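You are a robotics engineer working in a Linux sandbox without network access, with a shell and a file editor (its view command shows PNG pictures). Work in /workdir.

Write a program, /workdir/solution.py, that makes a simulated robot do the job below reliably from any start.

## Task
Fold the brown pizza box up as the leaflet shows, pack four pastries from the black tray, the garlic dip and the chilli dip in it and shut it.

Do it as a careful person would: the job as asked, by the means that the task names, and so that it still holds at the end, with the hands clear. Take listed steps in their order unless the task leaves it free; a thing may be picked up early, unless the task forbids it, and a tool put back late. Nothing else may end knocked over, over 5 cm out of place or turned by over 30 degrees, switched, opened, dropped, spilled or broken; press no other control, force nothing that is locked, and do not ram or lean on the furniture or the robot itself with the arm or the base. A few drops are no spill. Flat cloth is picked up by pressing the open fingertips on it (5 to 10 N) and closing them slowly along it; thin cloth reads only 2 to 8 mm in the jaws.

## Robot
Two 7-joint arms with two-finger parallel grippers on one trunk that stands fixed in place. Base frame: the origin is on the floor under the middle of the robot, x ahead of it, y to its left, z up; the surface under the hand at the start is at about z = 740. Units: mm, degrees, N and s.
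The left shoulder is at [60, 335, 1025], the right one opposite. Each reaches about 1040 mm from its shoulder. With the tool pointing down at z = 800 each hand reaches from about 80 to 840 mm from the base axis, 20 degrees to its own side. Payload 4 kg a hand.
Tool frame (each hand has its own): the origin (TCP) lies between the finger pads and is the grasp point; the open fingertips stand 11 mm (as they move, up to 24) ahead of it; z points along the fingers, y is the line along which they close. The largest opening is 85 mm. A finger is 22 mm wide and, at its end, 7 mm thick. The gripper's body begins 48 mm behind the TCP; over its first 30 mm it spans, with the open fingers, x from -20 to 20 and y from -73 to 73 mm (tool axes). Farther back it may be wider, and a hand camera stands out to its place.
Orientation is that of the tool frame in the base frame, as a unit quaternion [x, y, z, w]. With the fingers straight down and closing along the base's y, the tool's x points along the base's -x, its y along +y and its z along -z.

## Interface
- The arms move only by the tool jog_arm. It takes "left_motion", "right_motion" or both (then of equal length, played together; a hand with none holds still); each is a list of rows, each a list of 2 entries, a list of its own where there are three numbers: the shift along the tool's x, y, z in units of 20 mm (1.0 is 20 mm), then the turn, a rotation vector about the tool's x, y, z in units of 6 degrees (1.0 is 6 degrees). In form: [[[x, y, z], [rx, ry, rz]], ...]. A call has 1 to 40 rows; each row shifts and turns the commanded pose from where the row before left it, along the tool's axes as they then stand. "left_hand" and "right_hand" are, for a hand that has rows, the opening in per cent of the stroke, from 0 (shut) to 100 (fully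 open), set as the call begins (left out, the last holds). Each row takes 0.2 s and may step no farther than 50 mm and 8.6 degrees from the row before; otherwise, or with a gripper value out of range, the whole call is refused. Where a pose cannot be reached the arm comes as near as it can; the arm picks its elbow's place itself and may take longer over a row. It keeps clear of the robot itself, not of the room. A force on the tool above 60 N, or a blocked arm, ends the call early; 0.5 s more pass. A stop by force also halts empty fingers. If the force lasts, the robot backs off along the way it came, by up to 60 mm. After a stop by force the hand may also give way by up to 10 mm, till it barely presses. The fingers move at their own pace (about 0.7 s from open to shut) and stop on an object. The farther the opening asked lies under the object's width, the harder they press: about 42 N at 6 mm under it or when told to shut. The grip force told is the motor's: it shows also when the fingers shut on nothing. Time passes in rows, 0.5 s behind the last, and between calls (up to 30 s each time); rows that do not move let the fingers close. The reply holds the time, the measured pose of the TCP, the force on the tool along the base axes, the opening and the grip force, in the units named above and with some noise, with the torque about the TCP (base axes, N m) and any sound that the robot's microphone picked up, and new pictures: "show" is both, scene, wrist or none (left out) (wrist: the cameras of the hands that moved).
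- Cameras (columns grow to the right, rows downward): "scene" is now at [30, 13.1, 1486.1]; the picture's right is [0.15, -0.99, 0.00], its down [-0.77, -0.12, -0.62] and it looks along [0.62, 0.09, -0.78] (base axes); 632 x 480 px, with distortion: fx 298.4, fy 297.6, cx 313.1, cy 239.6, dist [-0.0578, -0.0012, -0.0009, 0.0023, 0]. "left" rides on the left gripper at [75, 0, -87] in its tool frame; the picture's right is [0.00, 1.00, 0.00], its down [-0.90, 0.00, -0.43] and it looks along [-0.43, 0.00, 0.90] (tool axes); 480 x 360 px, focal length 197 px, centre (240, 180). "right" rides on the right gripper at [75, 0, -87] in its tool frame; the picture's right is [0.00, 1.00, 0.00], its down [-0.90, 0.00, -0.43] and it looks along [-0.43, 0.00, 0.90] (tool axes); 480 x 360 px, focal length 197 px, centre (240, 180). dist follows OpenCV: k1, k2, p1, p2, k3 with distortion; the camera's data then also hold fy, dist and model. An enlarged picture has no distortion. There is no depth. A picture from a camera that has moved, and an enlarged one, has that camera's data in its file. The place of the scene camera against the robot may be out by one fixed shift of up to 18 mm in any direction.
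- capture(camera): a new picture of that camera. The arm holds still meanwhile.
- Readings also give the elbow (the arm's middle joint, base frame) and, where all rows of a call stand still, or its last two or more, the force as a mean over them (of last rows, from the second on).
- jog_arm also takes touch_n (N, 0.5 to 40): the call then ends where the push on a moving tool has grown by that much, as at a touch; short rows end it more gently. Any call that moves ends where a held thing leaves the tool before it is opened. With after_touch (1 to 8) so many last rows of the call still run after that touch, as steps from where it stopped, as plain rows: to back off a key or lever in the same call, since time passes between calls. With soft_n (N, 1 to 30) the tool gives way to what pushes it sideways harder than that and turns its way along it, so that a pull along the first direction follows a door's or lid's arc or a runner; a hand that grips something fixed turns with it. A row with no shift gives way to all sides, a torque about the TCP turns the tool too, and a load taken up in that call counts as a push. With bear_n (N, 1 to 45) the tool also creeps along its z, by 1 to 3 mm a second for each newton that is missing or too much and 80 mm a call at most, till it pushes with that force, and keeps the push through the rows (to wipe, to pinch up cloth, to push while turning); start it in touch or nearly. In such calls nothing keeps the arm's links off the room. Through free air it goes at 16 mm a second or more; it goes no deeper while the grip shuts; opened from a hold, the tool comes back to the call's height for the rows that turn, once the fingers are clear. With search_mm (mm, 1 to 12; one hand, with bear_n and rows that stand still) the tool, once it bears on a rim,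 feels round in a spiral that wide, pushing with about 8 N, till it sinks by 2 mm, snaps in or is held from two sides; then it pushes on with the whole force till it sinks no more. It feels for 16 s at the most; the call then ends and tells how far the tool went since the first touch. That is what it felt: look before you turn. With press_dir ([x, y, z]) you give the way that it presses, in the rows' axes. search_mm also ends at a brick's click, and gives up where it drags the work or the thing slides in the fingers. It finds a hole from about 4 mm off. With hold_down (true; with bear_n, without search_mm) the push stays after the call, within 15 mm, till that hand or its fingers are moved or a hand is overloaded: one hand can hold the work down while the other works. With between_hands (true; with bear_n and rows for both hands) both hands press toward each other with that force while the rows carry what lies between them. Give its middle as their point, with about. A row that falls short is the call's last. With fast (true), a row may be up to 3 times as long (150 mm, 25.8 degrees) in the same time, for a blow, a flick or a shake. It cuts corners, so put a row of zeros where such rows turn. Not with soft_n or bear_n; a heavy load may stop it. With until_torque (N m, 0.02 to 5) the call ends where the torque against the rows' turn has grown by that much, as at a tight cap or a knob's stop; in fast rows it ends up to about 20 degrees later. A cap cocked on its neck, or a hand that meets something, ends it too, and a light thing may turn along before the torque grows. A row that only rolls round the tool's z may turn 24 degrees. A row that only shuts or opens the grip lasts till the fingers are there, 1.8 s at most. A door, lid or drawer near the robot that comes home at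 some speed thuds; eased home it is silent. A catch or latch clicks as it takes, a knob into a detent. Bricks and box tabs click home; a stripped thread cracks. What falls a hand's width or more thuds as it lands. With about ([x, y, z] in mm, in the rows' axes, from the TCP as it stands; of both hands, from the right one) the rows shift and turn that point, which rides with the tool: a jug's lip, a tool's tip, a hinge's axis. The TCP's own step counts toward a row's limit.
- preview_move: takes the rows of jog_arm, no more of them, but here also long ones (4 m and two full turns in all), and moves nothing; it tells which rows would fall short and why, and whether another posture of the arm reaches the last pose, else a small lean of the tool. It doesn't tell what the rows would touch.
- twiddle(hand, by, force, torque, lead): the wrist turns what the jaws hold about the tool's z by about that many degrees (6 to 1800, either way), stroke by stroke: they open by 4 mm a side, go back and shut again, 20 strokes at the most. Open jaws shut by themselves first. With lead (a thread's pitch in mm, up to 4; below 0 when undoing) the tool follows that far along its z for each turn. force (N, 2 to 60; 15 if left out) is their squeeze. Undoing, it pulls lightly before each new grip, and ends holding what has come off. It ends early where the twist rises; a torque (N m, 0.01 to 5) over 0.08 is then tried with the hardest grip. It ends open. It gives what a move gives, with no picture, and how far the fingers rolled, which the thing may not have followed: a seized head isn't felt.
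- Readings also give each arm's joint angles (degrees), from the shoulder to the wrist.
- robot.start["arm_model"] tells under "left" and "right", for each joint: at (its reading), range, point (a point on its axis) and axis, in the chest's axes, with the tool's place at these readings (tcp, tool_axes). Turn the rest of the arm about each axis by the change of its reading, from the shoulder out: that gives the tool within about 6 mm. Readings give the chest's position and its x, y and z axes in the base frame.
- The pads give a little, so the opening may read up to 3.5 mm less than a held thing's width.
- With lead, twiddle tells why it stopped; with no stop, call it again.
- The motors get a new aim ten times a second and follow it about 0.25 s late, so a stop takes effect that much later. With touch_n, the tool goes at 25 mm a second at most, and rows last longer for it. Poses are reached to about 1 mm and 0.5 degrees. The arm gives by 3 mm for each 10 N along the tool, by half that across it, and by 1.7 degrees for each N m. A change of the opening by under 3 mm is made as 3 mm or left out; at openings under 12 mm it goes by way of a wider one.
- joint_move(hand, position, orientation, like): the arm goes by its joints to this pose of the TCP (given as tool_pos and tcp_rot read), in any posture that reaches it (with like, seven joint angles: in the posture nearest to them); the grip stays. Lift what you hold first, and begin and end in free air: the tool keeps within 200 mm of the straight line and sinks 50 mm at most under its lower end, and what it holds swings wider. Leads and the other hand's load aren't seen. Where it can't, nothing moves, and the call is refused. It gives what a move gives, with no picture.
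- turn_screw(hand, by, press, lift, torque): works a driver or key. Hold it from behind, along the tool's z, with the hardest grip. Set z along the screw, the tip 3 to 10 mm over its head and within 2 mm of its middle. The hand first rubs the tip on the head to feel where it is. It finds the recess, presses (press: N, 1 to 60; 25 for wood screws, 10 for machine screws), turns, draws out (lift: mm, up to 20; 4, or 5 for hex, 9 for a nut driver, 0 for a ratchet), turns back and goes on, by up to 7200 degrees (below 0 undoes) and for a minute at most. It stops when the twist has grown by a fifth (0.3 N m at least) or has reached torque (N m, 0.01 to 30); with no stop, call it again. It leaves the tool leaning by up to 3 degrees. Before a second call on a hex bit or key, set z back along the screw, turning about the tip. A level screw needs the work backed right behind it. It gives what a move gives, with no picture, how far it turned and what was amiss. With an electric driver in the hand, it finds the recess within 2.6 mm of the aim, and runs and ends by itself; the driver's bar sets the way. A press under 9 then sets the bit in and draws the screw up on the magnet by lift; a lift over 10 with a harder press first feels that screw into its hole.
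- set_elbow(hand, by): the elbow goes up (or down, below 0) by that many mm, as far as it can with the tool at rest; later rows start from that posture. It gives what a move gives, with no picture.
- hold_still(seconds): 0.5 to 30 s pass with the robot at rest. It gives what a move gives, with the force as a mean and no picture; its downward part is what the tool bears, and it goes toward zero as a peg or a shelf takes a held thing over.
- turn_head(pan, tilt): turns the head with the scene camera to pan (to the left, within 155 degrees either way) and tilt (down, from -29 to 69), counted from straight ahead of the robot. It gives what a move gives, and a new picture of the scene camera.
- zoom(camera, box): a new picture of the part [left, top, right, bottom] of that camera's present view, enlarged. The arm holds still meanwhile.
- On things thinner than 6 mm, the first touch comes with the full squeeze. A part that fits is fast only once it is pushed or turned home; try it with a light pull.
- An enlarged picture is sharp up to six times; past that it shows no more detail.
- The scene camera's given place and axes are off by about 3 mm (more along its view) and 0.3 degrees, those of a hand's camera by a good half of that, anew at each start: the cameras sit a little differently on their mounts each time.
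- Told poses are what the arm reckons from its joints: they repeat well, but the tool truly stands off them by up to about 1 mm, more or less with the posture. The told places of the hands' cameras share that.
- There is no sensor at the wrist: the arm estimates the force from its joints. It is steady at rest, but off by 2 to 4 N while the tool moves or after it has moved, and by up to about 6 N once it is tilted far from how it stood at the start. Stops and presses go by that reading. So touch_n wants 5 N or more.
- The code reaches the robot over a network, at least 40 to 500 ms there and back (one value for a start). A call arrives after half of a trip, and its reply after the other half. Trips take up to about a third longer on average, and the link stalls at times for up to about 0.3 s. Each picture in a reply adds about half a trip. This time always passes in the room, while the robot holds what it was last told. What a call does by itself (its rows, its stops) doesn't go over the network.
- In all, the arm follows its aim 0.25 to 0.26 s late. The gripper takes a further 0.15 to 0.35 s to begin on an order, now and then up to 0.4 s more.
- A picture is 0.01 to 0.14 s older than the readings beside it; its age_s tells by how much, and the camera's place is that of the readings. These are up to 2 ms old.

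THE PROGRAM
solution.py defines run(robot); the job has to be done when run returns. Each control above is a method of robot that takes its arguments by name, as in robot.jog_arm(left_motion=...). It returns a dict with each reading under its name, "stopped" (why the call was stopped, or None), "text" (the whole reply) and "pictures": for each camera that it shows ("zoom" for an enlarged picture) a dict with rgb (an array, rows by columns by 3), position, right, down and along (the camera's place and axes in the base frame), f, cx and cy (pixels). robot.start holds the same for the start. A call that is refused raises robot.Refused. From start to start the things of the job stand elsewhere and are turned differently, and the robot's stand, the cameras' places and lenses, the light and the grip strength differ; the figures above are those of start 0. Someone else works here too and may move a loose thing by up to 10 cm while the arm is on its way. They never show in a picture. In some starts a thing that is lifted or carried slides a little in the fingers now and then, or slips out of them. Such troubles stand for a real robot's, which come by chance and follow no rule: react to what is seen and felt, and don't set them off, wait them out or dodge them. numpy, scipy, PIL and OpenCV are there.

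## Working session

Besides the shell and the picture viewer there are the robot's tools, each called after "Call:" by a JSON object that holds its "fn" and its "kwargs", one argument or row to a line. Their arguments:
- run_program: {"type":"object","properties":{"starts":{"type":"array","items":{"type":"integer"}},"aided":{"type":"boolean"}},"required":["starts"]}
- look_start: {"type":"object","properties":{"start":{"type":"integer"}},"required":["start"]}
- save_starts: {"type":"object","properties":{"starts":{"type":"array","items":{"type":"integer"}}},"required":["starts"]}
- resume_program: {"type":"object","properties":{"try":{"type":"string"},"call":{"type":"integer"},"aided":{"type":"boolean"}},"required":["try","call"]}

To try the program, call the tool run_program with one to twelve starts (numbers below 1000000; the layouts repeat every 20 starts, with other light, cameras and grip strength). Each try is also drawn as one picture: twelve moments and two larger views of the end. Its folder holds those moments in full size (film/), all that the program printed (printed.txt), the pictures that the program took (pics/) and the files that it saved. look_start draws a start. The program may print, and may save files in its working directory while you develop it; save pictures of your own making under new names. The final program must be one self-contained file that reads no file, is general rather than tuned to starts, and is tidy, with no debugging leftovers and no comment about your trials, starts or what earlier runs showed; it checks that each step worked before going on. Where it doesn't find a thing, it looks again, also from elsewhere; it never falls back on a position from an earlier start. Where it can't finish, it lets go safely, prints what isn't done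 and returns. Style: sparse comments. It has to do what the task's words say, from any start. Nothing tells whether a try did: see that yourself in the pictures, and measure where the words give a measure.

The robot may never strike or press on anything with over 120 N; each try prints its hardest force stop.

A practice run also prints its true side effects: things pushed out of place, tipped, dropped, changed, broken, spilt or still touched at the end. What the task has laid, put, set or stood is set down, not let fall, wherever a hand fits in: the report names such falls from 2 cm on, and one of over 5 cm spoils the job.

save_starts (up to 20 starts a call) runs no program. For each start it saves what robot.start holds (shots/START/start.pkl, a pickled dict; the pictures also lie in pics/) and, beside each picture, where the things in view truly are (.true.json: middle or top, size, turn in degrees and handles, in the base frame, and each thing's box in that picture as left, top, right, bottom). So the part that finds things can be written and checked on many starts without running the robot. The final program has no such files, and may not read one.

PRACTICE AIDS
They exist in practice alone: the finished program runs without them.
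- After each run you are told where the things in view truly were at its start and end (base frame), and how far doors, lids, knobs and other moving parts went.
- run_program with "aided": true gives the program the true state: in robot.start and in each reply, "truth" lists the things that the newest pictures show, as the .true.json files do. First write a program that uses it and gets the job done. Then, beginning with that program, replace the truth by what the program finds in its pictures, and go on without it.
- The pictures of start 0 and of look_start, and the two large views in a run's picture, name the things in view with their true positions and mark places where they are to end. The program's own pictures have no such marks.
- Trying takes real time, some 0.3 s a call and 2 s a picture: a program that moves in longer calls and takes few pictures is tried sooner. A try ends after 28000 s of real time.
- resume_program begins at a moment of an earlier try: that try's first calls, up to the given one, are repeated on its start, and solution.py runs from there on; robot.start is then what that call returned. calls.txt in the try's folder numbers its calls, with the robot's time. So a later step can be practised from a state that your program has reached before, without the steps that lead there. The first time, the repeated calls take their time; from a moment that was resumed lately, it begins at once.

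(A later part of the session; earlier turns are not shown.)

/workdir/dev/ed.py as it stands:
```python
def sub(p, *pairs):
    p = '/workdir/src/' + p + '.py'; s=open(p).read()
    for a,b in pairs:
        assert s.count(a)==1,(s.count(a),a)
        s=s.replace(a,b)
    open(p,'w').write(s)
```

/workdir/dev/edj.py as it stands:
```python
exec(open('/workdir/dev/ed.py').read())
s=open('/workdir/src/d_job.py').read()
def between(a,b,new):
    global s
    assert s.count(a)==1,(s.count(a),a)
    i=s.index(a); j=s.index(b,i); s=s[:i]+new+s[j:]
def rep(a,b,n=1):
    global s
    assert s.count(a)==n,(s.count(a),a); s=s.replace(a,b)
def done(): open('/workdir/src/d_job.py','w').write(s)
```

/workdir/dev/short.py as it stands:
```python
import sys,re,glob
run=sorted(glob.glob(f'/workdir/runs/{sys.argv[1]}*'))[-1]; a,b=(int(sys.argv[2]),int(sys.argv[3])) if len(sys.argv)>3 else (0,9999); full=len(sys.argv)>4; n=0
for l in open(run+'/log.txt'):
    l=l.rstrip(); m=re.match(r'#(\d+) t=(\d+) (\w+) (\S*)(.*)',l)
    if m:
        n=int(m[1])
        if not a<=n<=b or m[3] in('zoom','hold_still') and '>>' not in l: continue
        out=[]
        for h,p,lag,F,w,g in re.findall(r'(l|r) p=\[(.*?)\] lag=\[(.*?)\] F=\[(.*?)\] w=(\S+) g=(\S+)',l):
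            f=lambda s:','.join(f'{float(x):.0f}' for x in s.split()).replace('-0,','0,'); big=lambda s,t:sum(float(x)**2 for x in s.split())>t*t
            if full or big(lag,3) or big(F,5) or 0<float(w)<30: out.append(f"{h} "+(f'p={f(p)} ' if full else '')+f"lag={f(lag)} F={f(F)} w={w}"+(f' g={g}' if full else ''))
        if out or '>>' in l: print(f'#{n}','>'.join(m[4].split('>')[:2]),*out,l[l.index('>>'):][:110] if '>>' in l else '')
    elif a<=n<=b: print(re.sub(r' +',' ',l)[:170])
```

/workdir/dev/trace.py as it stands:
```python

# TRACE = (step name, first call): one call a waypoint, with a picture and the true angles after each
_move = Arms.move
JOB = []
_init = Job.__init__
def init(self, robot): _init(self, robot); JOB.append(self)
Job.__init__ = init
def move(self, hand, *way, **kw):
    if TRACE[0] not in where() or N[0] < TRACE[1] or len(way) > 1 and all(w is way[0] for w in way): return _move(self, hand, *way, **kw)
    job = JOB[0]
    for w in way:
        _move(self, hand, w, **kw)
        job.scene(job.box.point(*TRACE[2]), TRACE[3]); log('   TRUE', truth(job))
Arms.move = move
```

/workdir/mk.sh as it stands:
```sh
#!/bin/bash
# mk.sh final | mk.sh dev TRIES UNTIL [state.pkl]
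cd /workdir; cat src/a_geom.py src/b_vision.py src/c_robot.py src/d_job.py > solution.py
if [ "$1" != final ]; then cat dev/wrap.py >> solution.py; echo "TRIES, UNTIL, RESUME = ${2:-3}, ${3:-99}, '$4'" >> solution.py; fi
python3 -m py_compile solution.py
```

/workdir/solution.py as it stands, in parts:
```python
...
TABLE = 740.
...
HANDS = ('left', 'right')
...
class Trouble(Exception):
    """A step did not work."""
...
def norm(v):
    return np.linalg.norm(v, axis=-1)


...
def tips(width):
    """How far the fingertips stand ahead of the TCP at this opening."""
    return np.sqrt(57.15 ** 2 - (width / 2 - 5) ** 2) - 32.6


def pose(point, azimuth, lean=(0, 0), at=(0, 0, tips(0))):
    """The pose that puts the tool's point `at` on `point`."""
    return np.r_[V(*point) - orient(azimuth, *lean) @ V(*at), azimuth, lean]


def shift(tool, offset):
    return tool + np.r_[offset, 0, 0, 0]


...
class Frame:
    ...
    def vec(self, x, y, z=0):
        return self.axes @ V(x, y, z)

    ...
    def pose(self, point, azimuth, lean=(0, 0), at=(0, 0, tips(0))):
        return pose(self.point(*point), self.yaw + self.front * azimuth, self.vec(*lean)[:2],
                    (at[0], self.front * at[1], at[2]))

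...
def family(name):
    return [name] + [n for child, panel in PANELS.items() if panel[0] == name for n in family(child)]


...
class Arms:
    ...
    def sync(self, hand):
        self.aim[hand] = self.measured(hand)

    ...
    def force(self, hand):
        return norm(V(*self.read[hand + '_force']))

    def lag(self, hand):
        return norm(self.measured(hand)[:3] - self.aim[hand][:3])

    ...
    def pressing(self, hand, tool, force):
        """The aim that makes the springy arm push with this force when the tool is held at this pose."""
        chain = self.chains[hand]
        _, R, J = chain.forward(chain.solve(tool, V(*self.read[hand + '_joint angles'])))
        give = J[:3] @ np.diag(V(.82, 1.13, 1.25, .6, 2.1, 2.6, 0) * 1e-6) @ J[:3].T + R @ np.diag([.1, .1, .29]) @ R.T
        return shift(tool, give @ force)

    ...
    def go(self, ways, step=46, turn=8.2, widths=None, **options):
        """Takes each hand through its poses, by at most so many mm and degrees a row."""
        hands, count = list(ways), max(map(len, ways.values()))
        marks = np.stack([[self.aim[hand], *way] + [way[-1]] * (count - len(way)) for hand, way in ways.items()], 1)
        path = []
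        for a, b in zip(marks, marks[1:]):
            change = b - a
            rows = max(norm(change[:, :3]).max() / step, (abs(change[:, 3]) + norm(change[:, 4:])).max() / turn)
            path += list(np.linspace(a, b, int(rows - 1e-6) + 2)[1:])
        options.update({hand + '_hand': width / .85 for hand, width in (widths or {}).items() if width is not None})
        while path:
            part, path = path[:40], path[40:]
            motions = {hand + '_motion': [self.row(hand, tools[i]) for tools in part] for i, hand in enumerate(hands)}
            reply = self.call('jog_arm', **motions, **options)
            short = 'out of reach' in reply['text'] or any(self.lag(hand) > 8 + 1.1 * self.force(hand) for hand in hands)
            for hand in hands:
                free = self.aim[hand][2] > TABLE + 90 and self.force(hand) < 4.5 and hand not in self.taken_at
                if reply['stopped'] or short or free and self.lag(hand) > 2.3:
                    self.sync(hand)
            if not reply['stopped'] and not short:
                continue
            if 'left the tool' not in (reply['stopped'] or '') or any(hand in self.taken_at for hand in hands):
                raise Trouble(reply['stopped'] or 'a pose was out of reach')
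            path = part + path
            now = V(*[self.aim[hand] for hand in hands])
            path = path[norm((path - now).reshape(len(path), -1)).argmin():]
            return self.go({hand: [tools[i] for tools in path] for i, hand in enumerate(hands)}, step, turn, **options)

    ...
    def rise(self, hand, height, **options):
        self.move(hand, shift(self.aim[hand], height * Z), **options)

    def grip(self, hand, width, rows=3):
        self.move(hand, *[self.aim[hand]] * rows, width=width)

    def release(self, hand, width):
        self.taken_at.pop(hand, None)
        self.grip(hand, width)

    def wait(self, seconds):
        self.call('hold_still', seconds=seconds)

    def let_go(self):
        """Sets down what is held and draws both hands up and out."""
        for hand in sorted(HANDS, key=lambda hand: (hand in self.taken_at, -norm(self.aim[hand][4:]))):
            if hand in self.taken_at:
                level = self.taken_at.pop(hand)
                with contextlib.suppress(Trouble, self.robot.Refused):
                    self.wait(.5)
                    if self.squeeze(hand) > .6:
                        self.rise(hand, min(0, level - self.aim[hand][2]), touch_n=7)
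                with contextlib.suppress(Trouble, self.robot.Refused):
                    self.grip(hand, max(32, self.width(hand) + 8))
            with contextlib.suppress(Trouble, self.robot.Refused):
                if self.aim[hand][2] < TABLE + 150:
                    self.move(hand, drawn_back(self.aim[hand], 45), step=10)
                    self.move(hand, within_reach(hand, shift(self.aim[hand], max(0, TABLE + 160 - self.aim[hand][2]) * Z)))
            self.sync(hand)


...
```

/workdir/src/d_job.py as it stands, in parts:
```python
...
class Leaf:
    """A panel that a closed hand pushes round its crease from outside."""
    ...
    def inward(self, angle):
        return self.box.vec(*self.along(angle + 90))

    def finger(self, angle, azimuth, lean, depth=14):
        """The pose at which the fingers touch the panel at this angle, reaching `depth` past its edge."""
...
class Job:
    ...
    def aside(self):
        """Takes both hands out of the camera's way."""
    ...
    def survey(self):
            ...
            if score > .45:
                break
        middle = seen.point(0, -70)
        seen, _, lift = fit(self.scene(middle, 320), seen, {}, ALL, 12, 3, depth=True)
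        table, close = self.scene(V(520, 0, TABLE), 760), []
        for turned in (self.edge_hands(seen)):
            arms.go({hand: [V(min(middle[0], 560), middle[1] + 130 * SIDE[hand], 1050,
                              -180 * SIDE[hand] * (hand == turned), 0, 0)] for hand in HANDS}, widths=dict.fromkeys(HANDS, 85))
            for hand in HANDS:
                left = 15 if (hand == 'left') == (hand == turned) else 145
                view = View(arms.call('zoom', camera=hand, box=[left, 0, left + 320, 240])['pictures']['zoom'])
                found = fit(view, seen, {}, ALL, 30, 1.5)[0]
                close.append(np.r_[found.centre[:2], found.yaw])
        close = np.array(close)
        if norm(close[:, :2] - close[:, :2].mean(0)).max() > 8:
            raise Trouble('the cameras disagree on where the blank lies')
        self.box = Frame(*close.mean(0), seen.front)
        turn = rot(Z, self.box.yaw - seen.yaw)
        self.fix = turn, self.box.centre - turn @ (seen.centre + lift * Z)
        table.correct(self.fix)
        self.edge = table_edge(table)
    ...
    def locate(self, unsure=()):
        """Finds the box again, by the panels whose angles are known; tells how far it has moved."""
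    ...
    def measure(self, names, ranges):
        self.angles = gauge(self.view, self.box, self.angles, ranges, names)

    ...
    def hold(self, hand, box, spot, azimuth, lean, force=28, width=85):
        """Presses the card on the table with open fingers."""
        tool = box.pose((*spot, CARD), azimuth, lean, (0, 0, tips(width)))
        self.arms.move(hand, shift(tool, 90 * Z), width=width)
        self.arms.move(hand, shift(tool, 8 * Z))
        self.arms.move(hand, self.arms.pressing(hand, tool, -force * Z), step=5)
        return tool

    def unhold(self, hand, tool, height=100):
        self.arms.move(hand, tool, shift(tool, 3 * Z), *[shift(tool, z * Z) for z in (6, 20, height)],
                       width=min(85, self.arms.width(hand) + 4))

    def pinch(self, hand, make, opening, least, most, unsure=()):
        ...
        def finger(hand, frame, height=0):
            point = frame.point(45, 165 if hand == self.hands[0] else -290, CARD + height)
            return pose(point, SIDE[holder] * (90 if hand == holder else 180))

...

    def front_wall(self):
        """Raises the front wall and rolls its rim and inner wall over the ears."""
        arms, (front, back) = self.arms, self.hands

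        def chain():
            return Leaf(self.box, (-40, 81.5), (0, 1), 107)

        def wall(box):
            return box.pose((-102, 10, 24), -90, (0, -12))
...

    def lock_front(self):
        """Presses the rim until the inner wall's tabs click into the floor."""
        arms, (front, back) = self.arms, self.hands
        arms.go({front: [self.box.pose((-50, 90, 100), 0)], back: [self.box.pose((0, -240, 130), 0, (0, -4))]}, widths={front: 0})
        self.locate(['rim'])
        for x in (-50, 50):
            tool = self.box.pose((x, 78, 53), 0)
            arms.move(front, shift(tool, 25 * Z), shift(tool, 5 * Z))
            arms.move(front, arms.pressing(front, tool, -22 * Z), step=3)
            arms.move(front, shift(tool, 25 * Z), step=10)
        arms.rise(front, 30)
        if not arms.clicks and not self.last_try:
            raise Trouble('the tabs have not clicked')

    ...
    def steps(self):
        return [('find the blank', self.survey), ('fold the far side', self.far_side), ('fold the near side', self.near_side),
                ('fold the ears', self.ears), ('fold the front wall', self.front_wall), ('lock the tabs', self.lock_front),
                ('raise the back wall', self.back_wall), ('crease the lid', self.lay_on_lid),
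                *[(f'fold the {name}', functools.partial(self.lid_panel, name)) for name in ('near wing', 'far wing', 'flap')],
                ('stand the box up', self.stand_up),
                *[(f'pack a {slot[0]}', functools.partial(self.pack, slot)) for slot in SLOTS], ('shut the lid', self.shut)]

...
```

View /tmp/a.png

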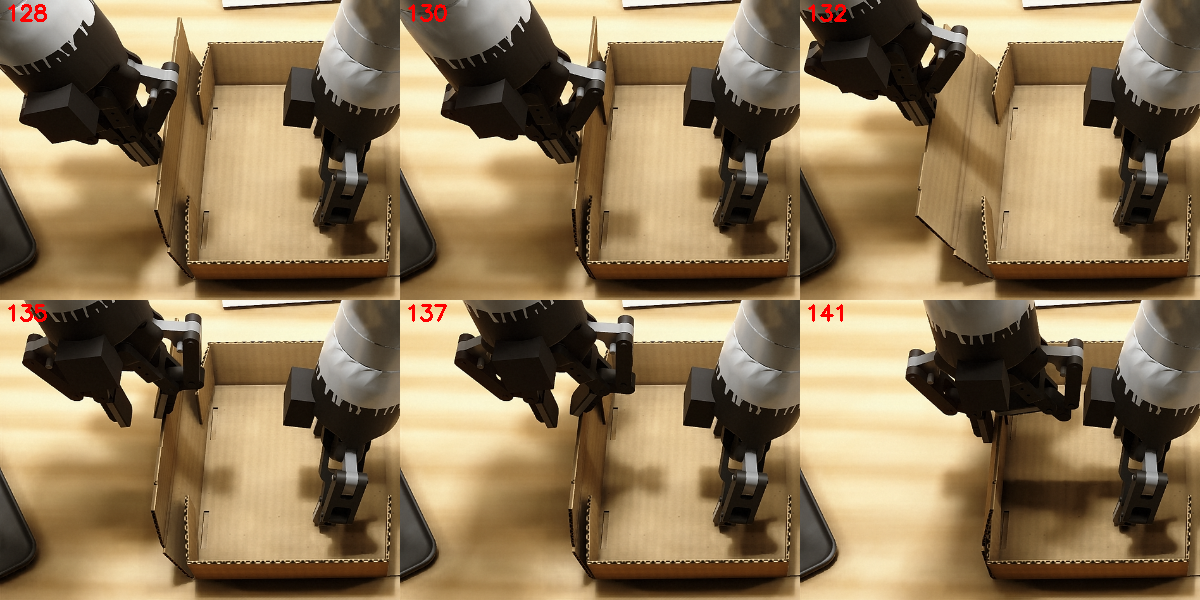

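```bash
cd /workdir && ./mk.sh dev 1 5 /workdir/runs/059_start213/state4.pkl && cat dev/trace.py >> solution.py && echo "TRACE = ('front_wall', 118, (0, 70, 40), 130)" >> solution.py
```

```text
(no output)
```

Call:
{"fn": "resume_program", "kwargs": {
  "try": "059_start213",
  "call": 101,
  "aided": true
}}

```text
start 213: the program ran to its end; ended at 322 s after 64 calls; force stops 0; side effects: none; picture: runs/061_start213/film.png
truly, at the start (base frame, mm): brown pizza box middle [447.0, -62.0, 741.0], turned 163.0 degrees; pastry middle [597.0, 275.0, 755.0], turned 93.0 degrees; brown pizza box inside top [446.0, -63.0, 743.0], turned 163.0 degrees; pastry middle [664.0, 282.0, 755.0], turned 90.0 degrees; pastry middle [461.0, 263.0, 755.0], turned 99.0 degrees; pastry middle [529.0, 269.0, 755.0], turned 96.0 degrees; garlic dip middle [526.0, -519.0, 756.0], turned -115.0 degrees; chilli dip middle [444.0, -482.0, 756.0], turned -115.0 degrees; brown pizza box left lid wing middle [495.0, -299.0, 741.0], turned to 0.0 degrees (shut 90.0, open 0.0); brown pizza box left back ear middle [536.0, -201.0, 741.0], turned to 0.0 degrees (shut 90.0, open 0.0); brown pizza box inner wall middle [496.0, 95.0, 741.0], turned to -0.0 degrees (shut 90.0, open 0.0); brown pizza box wall top middle [487.0, 68.0, 741.0], turned to -0.0 degrees (shut 90.0, open 0.0); black tray middle [563.0, 272.0, 745.0], turned 95.0 degrees; brown pizza box front wall middle [479.0, 41.0, 741.0], turned to -0.0 degrees (shut 90.0, open 0.0); brown pizza box left side middle [568.0, -99.0, 741.0], turned to 0.0 degrees (shut 90.0, open 0.0); brown pizza box lid middle [385.0, -262.0, 741.0], turned to -0.0 degrees (shut 90.0, open 0.0)
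truly, at the end (base frame, mm): brown pizza box middle [482.0, -80.0, 741.0], turned 179.0 degrees; pastry middle [597.0, 275.0, 755.0], turned 93.0 degrees; brown pizza box inside top [482.0, -82.0, 743.0], turned 179.0 degrees; pastry middle [664.0, 282.0, 755.0], turned 90.0 degrees; pastry middle [461.0, 263.0, 755.0], turned 99.0 degrees; pastry middle [529.0, 269.0, 755.0], turned 96.0 degrees; garlic dip middle [526.0, -519.0, 756.0], turned -115.0 degrees; chilli dip middle [444.0, -482.0, 756.0], turned -115.0 degrees; brown pizza box inner wall middle [483.0, 22.0, 812.0], turned to 1.5 degrees (shut 90.0, open 0.0); brown pizza box wall top middle [483.0, 32.0, 785.0], turned to 56.2 degrees (shut 90.0, open 0.0); brown pizza box front wall middle [483.0, 17.0, 762.0], turned to 51.6 degrees (shut 90.0, open 0.0); brown pizza box left front ear middle [555.0, -2.0, 767.0], turned to 87.2 degrees (shut 90.0, open 0.0); brown pizza box right front ear middle [410.0, 0.0, 767.0], turned to 87.2 degrees (shut 90.0, open 0.0); brown pizza box left side middle [583.0, -82.0, 767.0], turned to 89.9 degrees (shut 90.0, open 0.0); brown pizza box left back ear middle [554.0, -161.0, 767.0], turned to 85.9 degrees (shut 90.0, open 0.0); brown pizza box right back ear middle [408.0, -160.0, 767.0], turned to 86.3 degrees (shut 90.0, open 0.0)
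truly, parts that move: brown pizza box left lid wing turns from 90 (shut) to 0 (open) degrees: 0 at the start, 0 to 0.1 on the way, 0.1 at the end; brown pizza box left back ear turns from 90 (shut) to 0 (open) degrees: 0 at the start, -65.9 to 151.1 on the way, 85.9 at the end; brown pizza box inner wall turns from 90 (shut) to 0 (open) degrees: -0 at the start, -0 to 13.2 on the way, 1.5 at the end; brown pizza box wall top turns from 90 (shut) to 0 (open) degrees: -0 at the start, -0.2 to 97.1 on the way, 56.2 at the end; brown pizza box front wall turns from 90 (shut) to 0 (open) degrees: -0 at the start, -1.9 to 93.6 on the way, 51.6 at the end; brown pizza box left side turns from 90 (shut) to 0 (open) degrees: 0 at the start, 0 to 157 on the way, 89.9 at the end; brown pizza box lid turns from 90 (shut) to 0 (open) degrees: -0 at the start, -0.7 to -0 on the way, -0.6 at the end; brown pizza box left front ear turns from 90 (shut) to 0 (open) degrees: -0 at the start, -65.9 to 121.3 on the way, 87.2 at the end
TROUBLE #161 a pose was out of reach ['front_wall:1143', 'unhold:909', 'move:1691']
FAILED fold the front wall a pose was out of reach
```

```bash
cd /workdir && python3 dev/tr.py 061 111 150 120,122,124,126,128,130,132,134,136
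```

```text
#120 1133 l 486,62,854,-1,0,8 lag=0,1,-0 F=1,2,2 w=37.6 | err=[1.2 1.9],0.3 Rs=77 Ls=77 Rbe=86 Lbe=86 fw=86 wt=5 iw=4
#122 1137 l 484,40,853,-1,0,6 lag=1,1,-0 F=0,5,0 w=38.0 | err=[1.2 1.9],0.3 Rs=77 Lfe=94 Rbe=86 Lbe=86 fw=91 wt=11 iw=9
#124 1137 l 484,24,842,-1,0,3 lag=1,0,2 F=1,2,4 w=39.2 | err=[1.2 1.9],0.3 Rfe=106 Lfe=106 Rbe=86 Lbe=86 fw=94 wt=22 iw=13
#126 1137 l 484,16,827,-1,0,0 lag=1,-2,4 F=0,1,8 w=40.3 | err=[1.2 1.9],0.3 Rfe=105 Lfe=105 Rbe=86 Lbe=86 fw=93 wt=44 iw=13
#128 1137 l 484,15,812,-1,0,0 lag=1,-2,4 F=0,0,8 w=42.8 | err=[1.2 1.9],0.3 Rfe=97 Lfe=97 Rbe=86 Lbe=86 fw=88 wt=64 iw=13
#130 1137 l 484,18,796,-1,0,0 lag=1,-2,3 F=-1,1,8 w=44.8 | err=[1.2 1.9],0.3 Rfe=90 Lfe=90 Rbe=86 Lbe=86 fw=86 wt=85 iw=10
#133 1137 l 485,19,774,-1,0,0 lag=0,0,0 F=-2,0,8 w=58.9 | err=[1.2 1.9],0.3 Rfe=89 Lfe=89 Rbe=86 Lbe=86 fw=82 wt=95 iw=8
#135 1137 l 485,18,769,-1,0,0 lag=0,1,-1 F=-2,3,7 w=64.4 | err=[1.2 1.9],0.3 Rfe=89 Lfe=89 Rbe=86 Lbe=86 fw=83 wt=94 iw=9
#137 1141 l 485,14,808,-1,0,0 lag=0,2,-2 F=-1,2,3 w=43.6 | err=[1.2 2.9],0.3 Rfe=90 Lfe=90 Rbe=86 Lbe=86 fw=90 wt=77 iw=4
#139 1142 l 484,18,796,-1,0,0 lag=1,0,1 F=0,0,6 w=43.2 | err=[1.2 2.9],0.3 Rfe=89 Lfe=89 Rbe=86 Lbe=86 fw=85 wt=95 iw=6
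#141 1142 l 485,19,774,-1,0,0 lag=1,0,0 F=0,1,7 w=58.9 | err=[1.2 1.9],0.3 Rfe=89 Lfe=89 Rbe=86 Lbe=86 fw=84 wt=95 iw=8
#143 1142 l 485,18,769,-1,0,0 lag=1,1,0 F=-2,3,6 w=62.5 | err=[1.2 1.9],0.3 Rfe=89 Lfe=89 Rbe=86 Lbe=86 fw=84 wt=95 iw=8
#145 1141 l 485,14,808,-1,0,0 lag=1,2,-2 F=-2,3,3 w=43.2 | err=[1.2 2.9],0.3 Rfe=90 Lfe=90 Rbe=86 Lbe=86 fw=90 wt=79 iw=4
#147 1142 l 484,18,796,-1,0,0 lag=2,0,0 F=1,0,6 w=42.8 | err=[1.2 2.9],0.3 Rfe=89 Lfe=89 Rbe=86 Lbe=86 fw=84 wt=95 iw=6
#149 1142 l 485,19,774,-1,0,0 lag=1,0,0 F=-2,1,6 w=58.9 | err=[1.2 1.9],0.3 Rfe=89 Lfe=89 Rbe=86 Lbe=86 fw=85 wt=95 iw=8Traceback (most recent call last):
  File "/workdir/dev/tr.py", line 17, in <module>
    im=cv2.resize(cv2.imread(ps[zs.index(int(k)+1)]),(400,300)); cv2.putText(im,k,(5,20),0,.7,(0,0,255),2); ims.append(im)
                                ~~~~~~~~^^^^^^^^^^
ValueError: 133 is not in list
```

```bash
cd /workdir && python3 dev/tr.py 061 0 0 124,126,128,130,133,135
```

```text
(no output)
```

View /tmp/a.png

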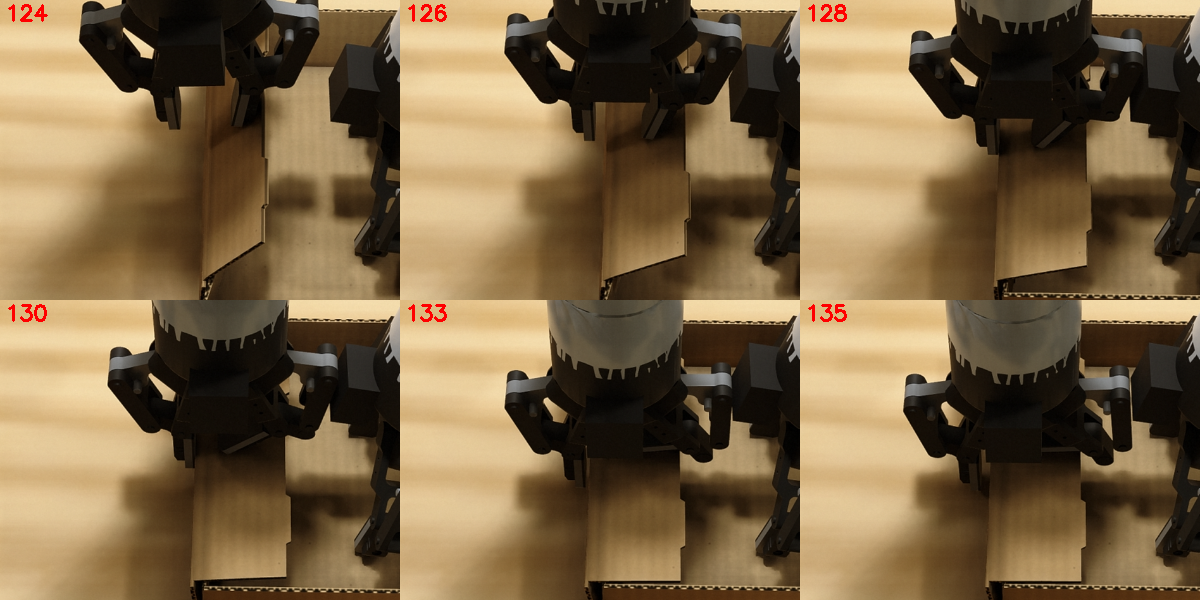

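```bash
cd /workdir; sed -n '/^PANELS/,/^def family/p' src/a_geom.py; grep -n "def tips" -A4 src/a_geom.py; grep -n "def pose" -A8 src/a_geom.py | head -40
```

```text
PANELS = blank()


def folded(angles):
    """Panel -> (rotation, offset) that take it from the flat blank to these crease angles."""
    placed = {}
    for name, (parent, out, outline) in PANELS.items():
        R, t = placed[parent] if parent else (np.eye(3), np.zeros(3))
        turn = rot(np.cross(out, Z), angles.get(name, 0))
        placed[name] = R @ turn, t + R @ (outline[0] - turn @ outline[0])
    return placed


def corners(angles, names):
    return np.vstack([PANELS[name][2] @ R.T + t for name, (R, t) in folded(angles).items() if name in names])


def dotted(a, b, step=10):
    count = max(1, round(norm(b - a) / step))
    return a + (b - a) * ((np.arange(count) + .5) / count)[:, None]


def rims(angles):
    """Points along the edges of all panels."""
    return outlines(tuple(angles.items()))


@functools.lru_cache(2)
def outlines(angles):
    panels = [PANELS[name][2] @ R.T + t for name, (R, t) in folded(dict(angles)).items()]
    return np.vstack([dotted(a, b, 6) for panel in panels for a, b in zip(panel, np.roll(panel, -1, 0))])


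def outward(outline):
    """The outward normals of a flat convex outline's edges."""
    normals = unit(np.cross(np.roll(outline, -1, 0) - outline, Z))
    return normals * np.sign(((outline - outline.mean(0)) * normals).sum(1))[:, None]


def cut_edges(name):
    """Points on a panel's cut edges and the outward normals there."""
    outline = PANELS[name][2]
    creases = [(out, own[0]) for child, (parent, out, own) in PANELS.items() if parent and name in (child, parent)]
    edges = [(a, b, n) for a, b, n in zip(outline, np.roll(outline, -1, 0), outward(outline))
             if all(abs((a - at) @ out) + abs((b - at) @ out) > 1 for out, at in creases)]
    if name == 'floor':
        edges = [(V(37.5 * sx, y, CARD / 2), V(74.6 * sx, y, CARD / 2), n)
                 for sx in (1, -1) for y, n in ((73.6, Y), (77.6, -Y))]
    rows = V(*[(p, n) for a, b, n in edges for p in dotted(a, b)]).reshape(-1, 2, 3)
    return rows[:, 0], rows[:, 1]


EDGES = {name: cut_edges(name) for name in PANELS}
71:def tips(width):
72-    """How far the fingertips stand ahead of the TCP at this opening."""
73-    return np.sqrt(57.15 ** 2 - (width / 2 - 5) ** 2) - 32.6
74-
75-
64:def posed(position, R, near):
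65-    """The pose of this position and rotation matrix whose azimuth is nearest to `near`."""
66-    lean = -unit(R[:2, 2]) * np.degrees(np.arccos(min(1, -R[2, 2])))
67-    azimuth = -heading(orient(0, *lean).T @ R[:, 0])
68-    return np.r_[position, near + wrap(azimuth - near), lean]
69-
70-
71-def tips(width):
72-    """How far the fingertips stand ahead of the TCP at this opening."""
--
76:def pose(point, azimuth, lean=(0, 0), at=(0, 0, tips(0))):
77-    """The pose that puts the tool's point `at` on `point`."""
78-    return np.r_[V(*point) - orient(azimuth, *lean) @ V(*at), azimuth, lean]
79-
80-
81-def shift(tool, offset):
82-    return tool + np.r_[offset, 0, 0, 0]
83-
84-
--
108:    def pose(self, point, azimuth, lean=(0, 0), at=(0, 0, tips(0))):
109-        return pose(self.point(*point), self.yaw + self.front * azimuth, self.vec(*lean)[:2],
110-                    (at[0], self.front * at[1], at[2]))
111-
112-    def moved(self, x, y, yaw=0):
113-        return Frame(self.centre[0] + x, self.centre[1] + y, self.yaw + yaw, self.front)
114-
115-    def facing(self, front):
116-        return Frame(*self.centre[:2], self.yaw, front)
```

```bash
cd /workdir && python3 - <<'E'
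exec(open('/workdir/dev/edj.py').read())
between("    def front_wall(self):","    def lock_front(self):",'''    def measure_front(self):
        self.aside()
        self.locate(['front'])
        self.measure(family('front'), {'front': np.arange(0, 91, 6.), 'rim': np.arange(0, 91, 15.),
                                       'inner': np.arange(0, 91, 10.)})

    def raise_front(self):
        """Raises the front wall and creases its rim and inner wall, with closed fingers: an open one would curl."""
        arms, (front, back) = self.arms, self.hands

        def chain():
            return Leaf(self.box, (-40, 81.5), (0, 1), 107)

        def wall(box):
            return box.pose((-102, 10, 24), 90, (0, -12))

        def nail(y, z, lean):
            return self.box.pose((-20, y, z), -90, (0, lean))
        arms.go({front: [shift(chain().finger(16, -90, (0, 48), 22), self.box.vec(0, 25, 100))],
                 back: [shift(wall(self.box), 90 * Z)]}, widths={front: 0, back: 55})
        self.pinch(back, wall, 55, 1, 8, ['front'])
        under = chain().finger(16, -90, (0, 48), 22)
        arms.move(back, shift(wall(self.box), self.box.vec(7, 0, 60)), step=12)
        arms.move(front, shift(under, self.box.vec(0, 22, 100)), shift(under, self.box.vec(0, 22, 12)))
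        arms.move(front, shift(under, self.box.vec(0, 4, 7)), under, step=8)
        arms.move(back, shift(wall(self.box), self.box.vec(2, 0, 12)), step=8)
        arms.release(back, 45)
        arms.rise(back, 70)
        held = self.hold(back, self.box, (0, -30), 90, (0, -13), 26)
        self.locate(['front'])
        arms.move(front, *[arms.pressing(front, chain().finger(angle, -90, (0, np.interp(angle, (15, 88), (48, 12))), 18),
                                         3 * chain().inward(angle)) for angle in np.linspace(18, 88, 10)], step=12)
        roll = ((80, 90, 10, -5, -2), (64, 82, 8, -4, -4), (50, 68, 5, -2, -6), (34, 56, 3, 0, -6), (31, 44, 0, 0, -7),
                (36, 30, 0, 4, -5), (46, 20, 0, 6, -3), (55, 15, 0, 7, -1))
        arms.move(front, *[arms.pressing(front, nail(y, z, lean), self.box.vec(0, fy, fz)) for y, z, lean, fy, fz in roll], step=5)
        arms.wait(1.5)
        arms.move(front, nail(34, 26, 0), nail(30, 55, 0), nail(50, 115, 10), step=12)
        self.unhold(back, held)
        self.measure_front()

    def close_front(self):
        """Straddles the front wall, presses its inner wall down over the ears and squeezes the two together."""
        arms, (front, back) = self.arms, self.hands

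        def jaws(y, z, lean=0):
            return self.box.pose((0, y, z), 0, (0, lean), (0, 24.5, tips(42)))
        arms.move(front, jaws(135, 120, 28), width=42)
        held = self.hold(back, self.box, (0, -30), 90, (0, -13), 26)
        arms.move(front, jaws(135, 64, 28))
        arms.move(front, jaws(45, 64, 28), step=10)
        arms.move(front, *[arms.pressing(front, jaws(y, z, lean), self.box.vec(0, fy, fz))
                           for y, z, lean, fy, fz in ((44, 50, 26, 0, -3), (43, 36, 18, 1, -5), (42, 20, 8, 4, -4), (42, 8, 0, 4, -2))],
                  step=5)
        self.unhold(back, held)
        arms.clicks = 0
        for _ in range(5):
            arms.grip(front, 0, 6)
            width = arms.width(front)
            if width < 14:
                break
            arms.grip(front, width + 4)
        arms.grip(front, 45)
        arms.rise(front, 80, step=25)
        if not 5 < width < 14:
            raise Trouble('the inner wall does not close')
        self.angles.update({'front': 90, 'rim': 88, 'inner': 92, 'far side': 90, 'near side': 90,
                            'far front ear': 90, 'near front ear': 90})

''')
rep("('fold the front wall', self.front_wall)","('raise the front wall', self.raise_front),\n                ('fold its inner wall', self.close_front)")
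done()
sub('c_robot',("""            for hand in hands:
                free = self.aim[hand][2] > TABLE + 90 and self.force(hand) < 4.5 and hand not in self.taken_at
                if reply['stopped'] or short or free and self.lag(hand) > 2.3:
                    self.sync(hand)
""","""            for hand in HANDS:
                free = self.aim[hand][2] > TABLE + 90 and self.force(hand) < 4.5 and hand not in self.taken_at
                if reply['stopped'] or hand in hands and (short or free and self.lag(hand) > 2.3):
                    self.sync(hand)
"""))
E
./mk.sh dev 1 6 /workdir/runs/059_start213/state4.pkl && cat dev/trace.py >> solution.py && echo "TRACE = ('_front', 134, (0, 70, 40), 150)" >> solution.py; grep -n "angle('inner')" src/d_job.py | cut -c1-140
```

```text
94:        for hand, y in zip(self.hands, (210, -400 if self.angle('inner') else -250)):
```

Call:
{"fn": "resume_program", "kwargs": {
  "try": "059_start213",
  "call": 101,
  "aided": true
}}

```text
start 213: the program ran to its end; ended at 278 s after 21 calls; force stops 0; side effects: none; picture: runs/062_start213/film.png
truly, at the start (base frame, mm): brown pizza box middle [447.0, -62.0, 741.0], turned 163.0 degrees; pastry middle [597.0, 275.0, 755.0], turned 93.0 degrees; brown pizza box inside top [446.0, -63.0, 743.0], turned 163.0 degrees; pastry middle [664.0, 282.0, 755.0], turned 90.0 degrees; pastry middle [461.0, 263.0, 755.0], turned 99.0 degrees; pastry middle [529.0, 269.0, 755.0], turned 96.0 degrees; garlic dip middle [526.0, -519.0, 756.0], turned -115.0 degrees; chilli dip middle [444.0, -482.0, 756.0], turned -115.0 degrees; brown pizza box left lid wing middle [495.0, -299.0, 741.0], turned to 0.0 degrees (shut 90.0, open 0.0); brown pizza box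 left back ear middle [536.0, -201.0, 741.0], turned to 0.0 degrees (shut 90.0, open 0.0); brown pizza box inner wall middle [496.0, 95.0, 741.0], turned to -0.0 degrees (shut 90.0, open 0.0); brown pizza box wall top middle [487.0, 68.0, 741.0], turned to -0.0 degrees (shut 90.0, open 0.0); black tray middle [563.0, 272.0, 745.0], turned 95.0 degrees; brown pizza box front wall middle [479.0, 41.0, 741.0], turned to -0.0 degrees (shut 90.0, open 0.0); brown pizza box left side middle [568.0, -99.0, 741.0], turned to 0.0 degrees (shut 90.0, open 0.0); brown pizza box lid middle [385.0, -262.0, 741.0], turned to -0.0 degrees (shut 90.0, open 0.0)
truly, at the end (base frame, mm): brown pizza box middle [475.0, -159.0, 741.0], turned 175.0 degrees; pastry middle [597.0, 275.0, 755.0], turned 93.0 degrees; brown pizza box inside top [475.0, -161.0, 743.0], turned 175.0 degrees; pastry middle [664.0, 282.0, 755.0], turned 90.0 degrees; pastry middle [461.0, 263.0, 755.0], turned 99.0 degrees; pastry middle [529.0, 269.0, 755.0], turned 96.0 degrees; garlic dip middle [531.0, -547.0, 756.0], turned -95.0 degrees; chilli dip middle [440.0, -532.0, 756.0], turned -97.0 degrees; brown pizza box right front ear middle [404.0, -67.0, 772.0], turned to 74.3 degrees (shut 90.0, open 0.0); brown pizza box front wall middle [483.0, -58.0, 758.0], turned to 39.4 degrees (shut 90.0, open 0.0); brown pizza box wall top middle [485.0, -37.0, 777.0], turned to 25.0 degrees (shut 90.0, open 0.0); brown pizza box right side middle [369.0, -151.0, 767.0], turned to 79.7 degrees (shut 90.0, open 0.0); brown pizza box inner wall middle [486.0, -25.0, 803.0], turned to 0.8 degrees (shut 90.0, open 0.0); brown pizza box left front ear middle [560.0, -80.0, 772.0], turned to 74.1 degrees (shut 90.0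, open 0.0); brown pizza box right back ear middle [390.0, -233.0, 772.0], turned to 86.1 degrees (shut 90.0, open 0.0); brown pizza box left side middle [580.0, -168.0, 767.0], turned to 79.6 degrees (shut 90.0, open 0.0)
truly, parts that move: brown pizza box left lid wing turns from 90 (shut) to 0 (open) degrees: 0 at the start, 0 to 0 on the way, 0 at the end; brown pizza box left back ear turns from 90 (shut) to 0 (open) degrees: 0 at the start, 0 to 86 on the way, 86 at the end; brown pizza box inner wall turns from 90 (shut) to 0 (open) degrees: -0 at the start, -0 to 14.8 on the way, 0.8 at the end; brown pizza box wall top turns from 90 (shut) to 0 (open) degrees: -0 at the start, -0.2 to 53.7 on the way, 25 at the end; brown pizza box front wall turns from 90 (shut) to 0 (open) degrees: -0 at the start, -0.2 to 93.8 on the way, 39.4 at the end; brown pizza box left side turns from 90 (shut) to 0 (open) degrees: 0 at the start, 0 to 84.6 on the way, 79.6 at the end; brown pizza box lid turns from 90 (shut) to 0 (open) degrees: -0 at the start, -0.6 to -0 on the way, -0.6 at the end; brown pizza box lid flap turns from 90 (shut) to 0 (open) degrees: 0.1 at the start, 0.1 to 0.1 on the way, 0.1 at the end
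TROUBLE #118 a pose was out of reach ['raise_front:1138', 'move:1703', 'move:677']
FAILED raise the front wall a pose was out of reach
```

```bash
cd /workdir && python3 dev/short.py 062 101 122 full | cut -c1-210; grep "^#118" runs/062*/log.txt | cut -c150-500
```

```text
#102 raise_front:1122 l p=443,174,868,-90,0,48 lag=1,0,-1 F=1,-1,2 w=0.0 g=11.2 r p=380,-44,878,90,0,-12 lag=0,1,0 F=0,-2,1 w=54.7 g=0.1 
#103 raise_front:1124>pinch:913 r p=380,-58,856,90,0,-12 lag=-1,1,0 F=0,-2,0 w=54.7 g=0.0 
 LOC [481.2 -49.4],-0.3 moved=1 score=0.57 err=[0.2 1.6],-0.3 tilt=0 Rs=84 Rfe=69 Rbe=86
#105 raise_front:1124>pinch:915 r p=379,-44,788,90,0,-12 lag=-1,0,0 F=0,-2,0 w=54.7 g=0.1 
#106 raise_front:1124>pinch:916 r p=379,-44,788,90,0,-12 lag=-1,0,-0 F=0,-1,0 w=2.9 g=15.8 
#107 raise_front:1126 r p=386,-44,848,90,0,-12 lag=-1,0,1 F=-1,-2,1 w=2.9 g=16.1 
#108 raise_front:1127 l p=442,172,780,-90,0,48 lag=1,0,-1 F=0,2,3 w=0.0 g=11.0 
#109 raise_front:1128 l p=442,150,768,-90,0,48 lag=0,0,-1 F=2,1,2 w=0.0 g=10.7 
#110 raise_front:1129 r p=381,-44,800,90,0,-12 lag=-1,1,0 F=-2,-2,1 w=3.2 g=16.2 
#111 raise_front:1130 r p=381,-44,800,90,0,-12 lag=0,1,0 F=-2,-2,1 w=44.8 g=0.0 
#112 raise_front:1131 r p=381,-44,870,90,0,-12 lag=-1,1,1 F=-1,0,1 w=44.8 g=0.0 
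#113 raise_front:1132>hold:903 r p=481,-82,843,90,0,-13 lag=0,1,0 F=-1,-1,2 w=84.8 g=0.1 
#114 raise_front:1132>hold:904 r p=481,-82,761,90,0,-13 lag=-1,1,1 F=-1,-1,-1 w=84.8 g=0.1 
#115 raise_front:1132>hold:905 r p=476,-84,738,90,0,-13 lag=3,4,17 F=-2,0,27 w=85.7 g=1.7 
 LOC [484.2 -51.9],-0.9 moved=5 score=0.39 err=[1.2 2.1],0.1 tilt=0 Rs=87 Ls=85 Rbe=86 Lbe=86 fw=10 wt=5 iw=4
#117 raise_front:1134 l p=446,49,854,-91,0,12 lag=0,0,0 F=-1,2,0 w=0.0 g=11.1 
#118 raise_front:1138 l p=466,9,778,-91,0,0 lag=0,-8,52 F=-4,10,9 w=0.0 g=11.0 >> left hand out of reach, approached as far as the arm can: row 17 (row 17: the arm would meet the other arm;
TROUBLE a pose was out of reach ['raise_front:1138', 'move:1703', 'move:677', 'go:670']
 EST Rs=83 Ls=85 Rfe=68 Lfe=68 Rbe=88 Lbe=86 clicks 0 edge 298.0
#119  r p=476,-94,782,90,0,-13 lag=-4,-1,-12 F=5,2,-23 w=84.8 g=0.1 
#120  r p=476,-94,900,90,0,-13 lag=-36,-11,-112 F=0,-5,2 w=84.8 g=0.0 >> right hand out of reach, approached as far as the arm can: row 3 (row 3: the arm would meet the other arm; 
#121  l p=466,-8,900,-92,-1,12 lag=0,0,-1 F=-1,2,-1 w=0.0 g=11.4 >> stops so far: 1
#122  l p=466,-8,900,-92,-1,12 lag=0,0,-1 F=-1,1,-1 w=0.0 g=11.1 >> stops so far: 1
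f reach, approached as far as the arm can: row 17 (row 17: the arm would meet the other arm; short by 5.0 mm and 1.0 degrees)
```

```bash
cd /workdir && python3 - <<'E'
exec(open('/workdir/dev/edj.py').read())
rep("self.hold(back, self.box, (0, -30), 90, (0, -13), 26)","self.hold(back, self.box, (0, -22), 90, (0, -25), 26)",2)
rep("""((80, 90, 10, -5, -2), (64, 82, 8, -4, -4), (50, 68, 5, -2, -6), (34, 56, 3, 0, -6), (31, 44, 0, 0, -7),
                (36, 30, 0, 4, -5), (46, 20, 0, 6, -3), (55, 15, 0, 7, -1))""","""((80, 88, 12, -5, -2), (64, 80, 12, -4, -4), (50, 67, 12, -2, -6), (34, 56, 12, 0, -6), (31, 45, 12, 0, -7),
                (36, 31, 10, 4, -5), (46, 21, 6, 6, -3), (55, 15, 2, 7, -1))""")
rep("nail(34, 26, 0), nail(30, 55, 0), nail(50, 115, 10)","nail(36, 28, 10), nail(30, 55, 12), nail(50, 115, 12)")
done()
sub('c_robot',("key=lambda hand: (hand in self.taken_at, -norm(self.aim[hand][4:]))):","key=lambda hand: (hand in self.taken_at, self.read[hand + '_force'][2] > 15,\n                                                     -norm(self.aim[hand][4:]))):"))
E
./mk.sh dev 1 6 /workdir/runs/059_start213/state4.pkl && cat dev/trace.py >> solution.py && echo "TRACE = ('_front', 117, (0, 70, 40), 150)" >> solution.py
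```

```text
(no output)
```

Call:
{"fn": "resume_program", "kwargs": {
  "try": "059_start213",
  "call": 101,
  "aided": true
}}

```text
start 213: the program ran to its end; ended at 283 s after 31 calls; force stops 2, the hardest at 70 N; side effects: none; picture: runs/063_start213/film.png
truly, at the start (base frame, mm): brown pizza box middle [447.0, -62.0, 741.0], turned 163.0 degrees; pastry middle [597.0, 275.0, 755.0], turned 93.0 degrees; brown pizza box inside top [446.0, -63.0, 743.0], turned 163.0 degrees; pastry middle [664.0, 282.0, 755.0], turned 90.0 degrees; pastry middle [461.0, 263.0, 755.0], turned 99.0 degrees; pastry middle [529.0, 269.0, 755.0], turned 96.0 degrees; garlic dip middle [526.0, -519.0, 756.0], turned -115.0 degrees; chilli dip middle [444.0, -482.0, 756.0], turned -115.0 degrees; brown pizza box left lid wing middle [495.0, -299.0, 741.0], turned to 0.0 degrees (shut 90.0, open 0.0); brown pizza box left back ear middle [536.0, -201.0, 741.0], turned to 0.0 degrees (shut 90.0, open 0.0); brown pizza box inner wall middle [496.0, 95.0, 741.0], turned to -0.0 degrees (shut 90.0, open 0.0); brown pizza box wall top middle [487.0, 68.0, 741.0], turned to -0.0 degrees (shut 90.0, open 0.0); black tray middle [563.0, 272.0, 745.0], turned 95.0 degrees; brown pizza box front wall middle [479.0, 41.0, 741.0], turned to -0.0 degrees (shut 90.0, open 0.0); brown pizza box left side middle [568.0, -99.0, 741.0], turned to 0.0 degrees (shut 90.0, open 0.0); brown pizza box lid middle [385.0, -262.0, 741.0], turned to -0.0 degrees (shut 90.0, open 0.0)
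truly, at the end (base frame, mm): brown pizza box middle [486.0, -75.0, 741.0], turned 180.0 degrees; pastry middle [597.0, 275.0, 755.0], turned 93.0 degrees; brown pizza box inside top [486.0, -77.0, 743.0], turned 180.0 degrees; pastry middle [664.0, 282.0, 755.0], turned 90.0 degrees; pastry middle [461.0, 263.0, 755.0], turned 99.0 degrees; pastry middle [529.0, 269.0, 755.0], turned 96.0 degrees; garlic dip middle [526.0, -519.0, 756.0], turned -115.0 degrees; chilli dip middle [444.0, -482.0, 756.0], turned -115.0 degrees; brown pizza box inner wall middle [486.0, 27.0, 812.0], turned to 14.3 degrees (shut 90.0, open 0.0); brown pizza box right back ear middle [413.0, -155.0, 767.0], turned to 86.3 degrees (shut 90.0, open 0.0); brown pizza box right side middle [384.0, -75.0, 767.0], turned to 89.9 degrees (shut 90.0, open 0.0); brown pizza box back wall middle [486.0, -182.0, 742.0], turned to 0.8 degrees (shut 90.0, open 0.0); brown pizza box left back ear middle [559.0, -155.0, 767.0], turned to 85.9 degrees (shut 90.0, open 0.0); brown pizza box wall top middle [486.0, 37.0, 785.0], turned to 46.6 degrees (shut 90.0, open 0.0); brown pizza box left side middle [587.0, -75.0, 767.0], turned to 89.9 degrees (shut 90.0, open 0.0); brown pizza box right front ear middle [414.0, 4.0, 767.0], turned to 87.3 degrees (shut 90.0, open 0.0)
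truly, parts that move: brown pizza box left lid wing turns from 90 (shut) to 0 (open) degrees: 0 at the start, 0 to 0 on the way, 0 at the end; brown pizza box left back ear turns from 90 (shut) to 0 (open) degrees: 0 at the start, 0 to 86 on the way, 85.9 at the end; brown pizza box inner wall turns from 90 (shut) to 0 (open) degrees: -0 at the start, -0 to 23.7 on the way, 14.3 at the end; brown pizza box wall top turns from 90 (shut) to 0 (open) degrees: -0 at the start, -0.2 to 83.1 on the way, 46.6 at the end; brown pizza box front wall turns from 90 (shut) to 0 (open) degrees: -0 at the start, -0.2 to 94.1 on the way, 52.3 at the end; brown pizza box left side turns from 90 (shut) to 0 (open) degrees: 0 at the start, 0 to 89.9 on the way, 89.9 at the end; brown pizza box lid turns from 90 (shut) to 0 (open) degrees: -0 at the start, -0.6 to -0 on the way, -0.6 at the end; brown pizza box lid flap turns from 90 (shut) to 0 (open) degrees: 0.1 at the start, 0.1 to 0.1 on the way, 0.1 at the end
TROUBLE #128 stopped in row 3 (left hand): the force on the tool passed its limit at 70 N (the readings are from after the stop) (hand on the other arm); the comma ['raise_front:1139', 'move:1707', 'move:677']
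FAILED raise the front wall stopped in row 3 (left hand): the force on the tool passed its limit at 70 N (the readings are from after the stop) (hand on the other arm); the commanded pose is now the measured one
```

```bash
cd /workdir && python3 dev/tr.py 063 111 150 122,124,126; python3 dev/short.py 063 128 133 full | cut -c1-200; python3 - <<'E'
import cv2,glob,numpy as np
a=cv2.imread('/tmp/a.png'); fs=sorted(glob.glob('/workdir/runs/063*/film/*.png')); print([f[-12:] for f in fs])
b=np.hstack([cv2.resize(cv2.imread(f)[40:340,150:550],(600,450)) for f in (fs[-3],fs[-2])]); cv2.imwrite('/tmp/a.png',np.vstack([a,b]))
E
```

```text
#118 1139 l 465,30,851,-91,0,12 lag=0,1,-0 F=-2,4,2 w=0.0 | err=[1.5 2.6],0.1 Rs=77 Rfe=95 Rbe=86 Lbe=86 fw=91 wt=10 iw=8
#120 1139 l 465,15,842,-91,0,12 lag=1,1,1 F=-2,5,4 w=0.0 | err=[1.5 2.6],0.1 Rs=77 Rfe=107 Rbe=86 Lbe=86 fw=94 wt=26 iw=13
#122 1139 l 464,3,828,-91,0,12 lag=2,2,2 F=-2,6,8 w=0.0 | err=[1.5 2.6],0.1 Rs=79 Rfe=110 Rbe=86 Lbe=86 fw=94 wt=51 iw=15
#124 1139 l 464,-12,816,-91,0,12 lag=4,8,9 F=-3,17,22 w=0.0 | err=[1.5 2.6],0.1 Rs=81 Rfe=113 Rbe=86 Lbe=86 fw=94 wt=56 iw=21
#126 1139 l 464,-15,804,-91,0,12 lag=5,8,19 F=-7,19,37 w=0.0 | err=[1.5 2.6],0.1 Rs=82 Rfe=115 Rbe=86 Lbe=86 fw=93 wt=59 iw=24
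#128 raise_front:1139 l p=465,-8,791,-91,0,10 lag=6,-2,26 F=-1,3,6 w=0.0 g=10.8 >> stops so far: 1, the hardest at 70 N | stopped in row 3 (left hand): the force on the tool passed its limit
TROUBLE stopped in row 3 (left hand): the force on the tool passed its limit at 70 N (the readings are from after the stop) (hand on the other arm); the commanded pose is
 EST Rs=83 Ls=85 Rfe=68 Lfe=68 Rbe=88 Lbe=86 clicks 0 edge 298.0
#129  r p=478,-96,797,90,-1,-28 lag=-2,1,-6 F=2,3,-8 w=84.8 g=0.1 >> stops so far: 1, the hardest at 70 N
#130  r p=478,-96,900,90,-1,-28 lag=-7,-6,-71 F=-1,-4,0 w=84.8 g=0.1 >> stops so far: 2, the hardest at 70 N | stopped in row 3 (left hand): the force on the tool passed its limit
#131  l p=471,-12,900,-92,-3,20 lag=3,1,1 F=0,1,-0 w=0.0 g=10.6 >> stops so far: 2, the hardest at 70 N
#132  l p=474,-11,902,-92,-3,18 lag=0,0,0 F=0,1,-0 w=0.0 g=11.1 >> stops so far: 2, the hardest at 70 N
['/00_236s.png', '/01_236s.png', '/02_250s.png', '/03_250s.png', '/04_250s.png', '/05_267s.png', '/06_267s.png', '/07_282s.png', '/08_282s.png', '/09_282s.png', '/10_283s.png', '/11_283s.png']
```

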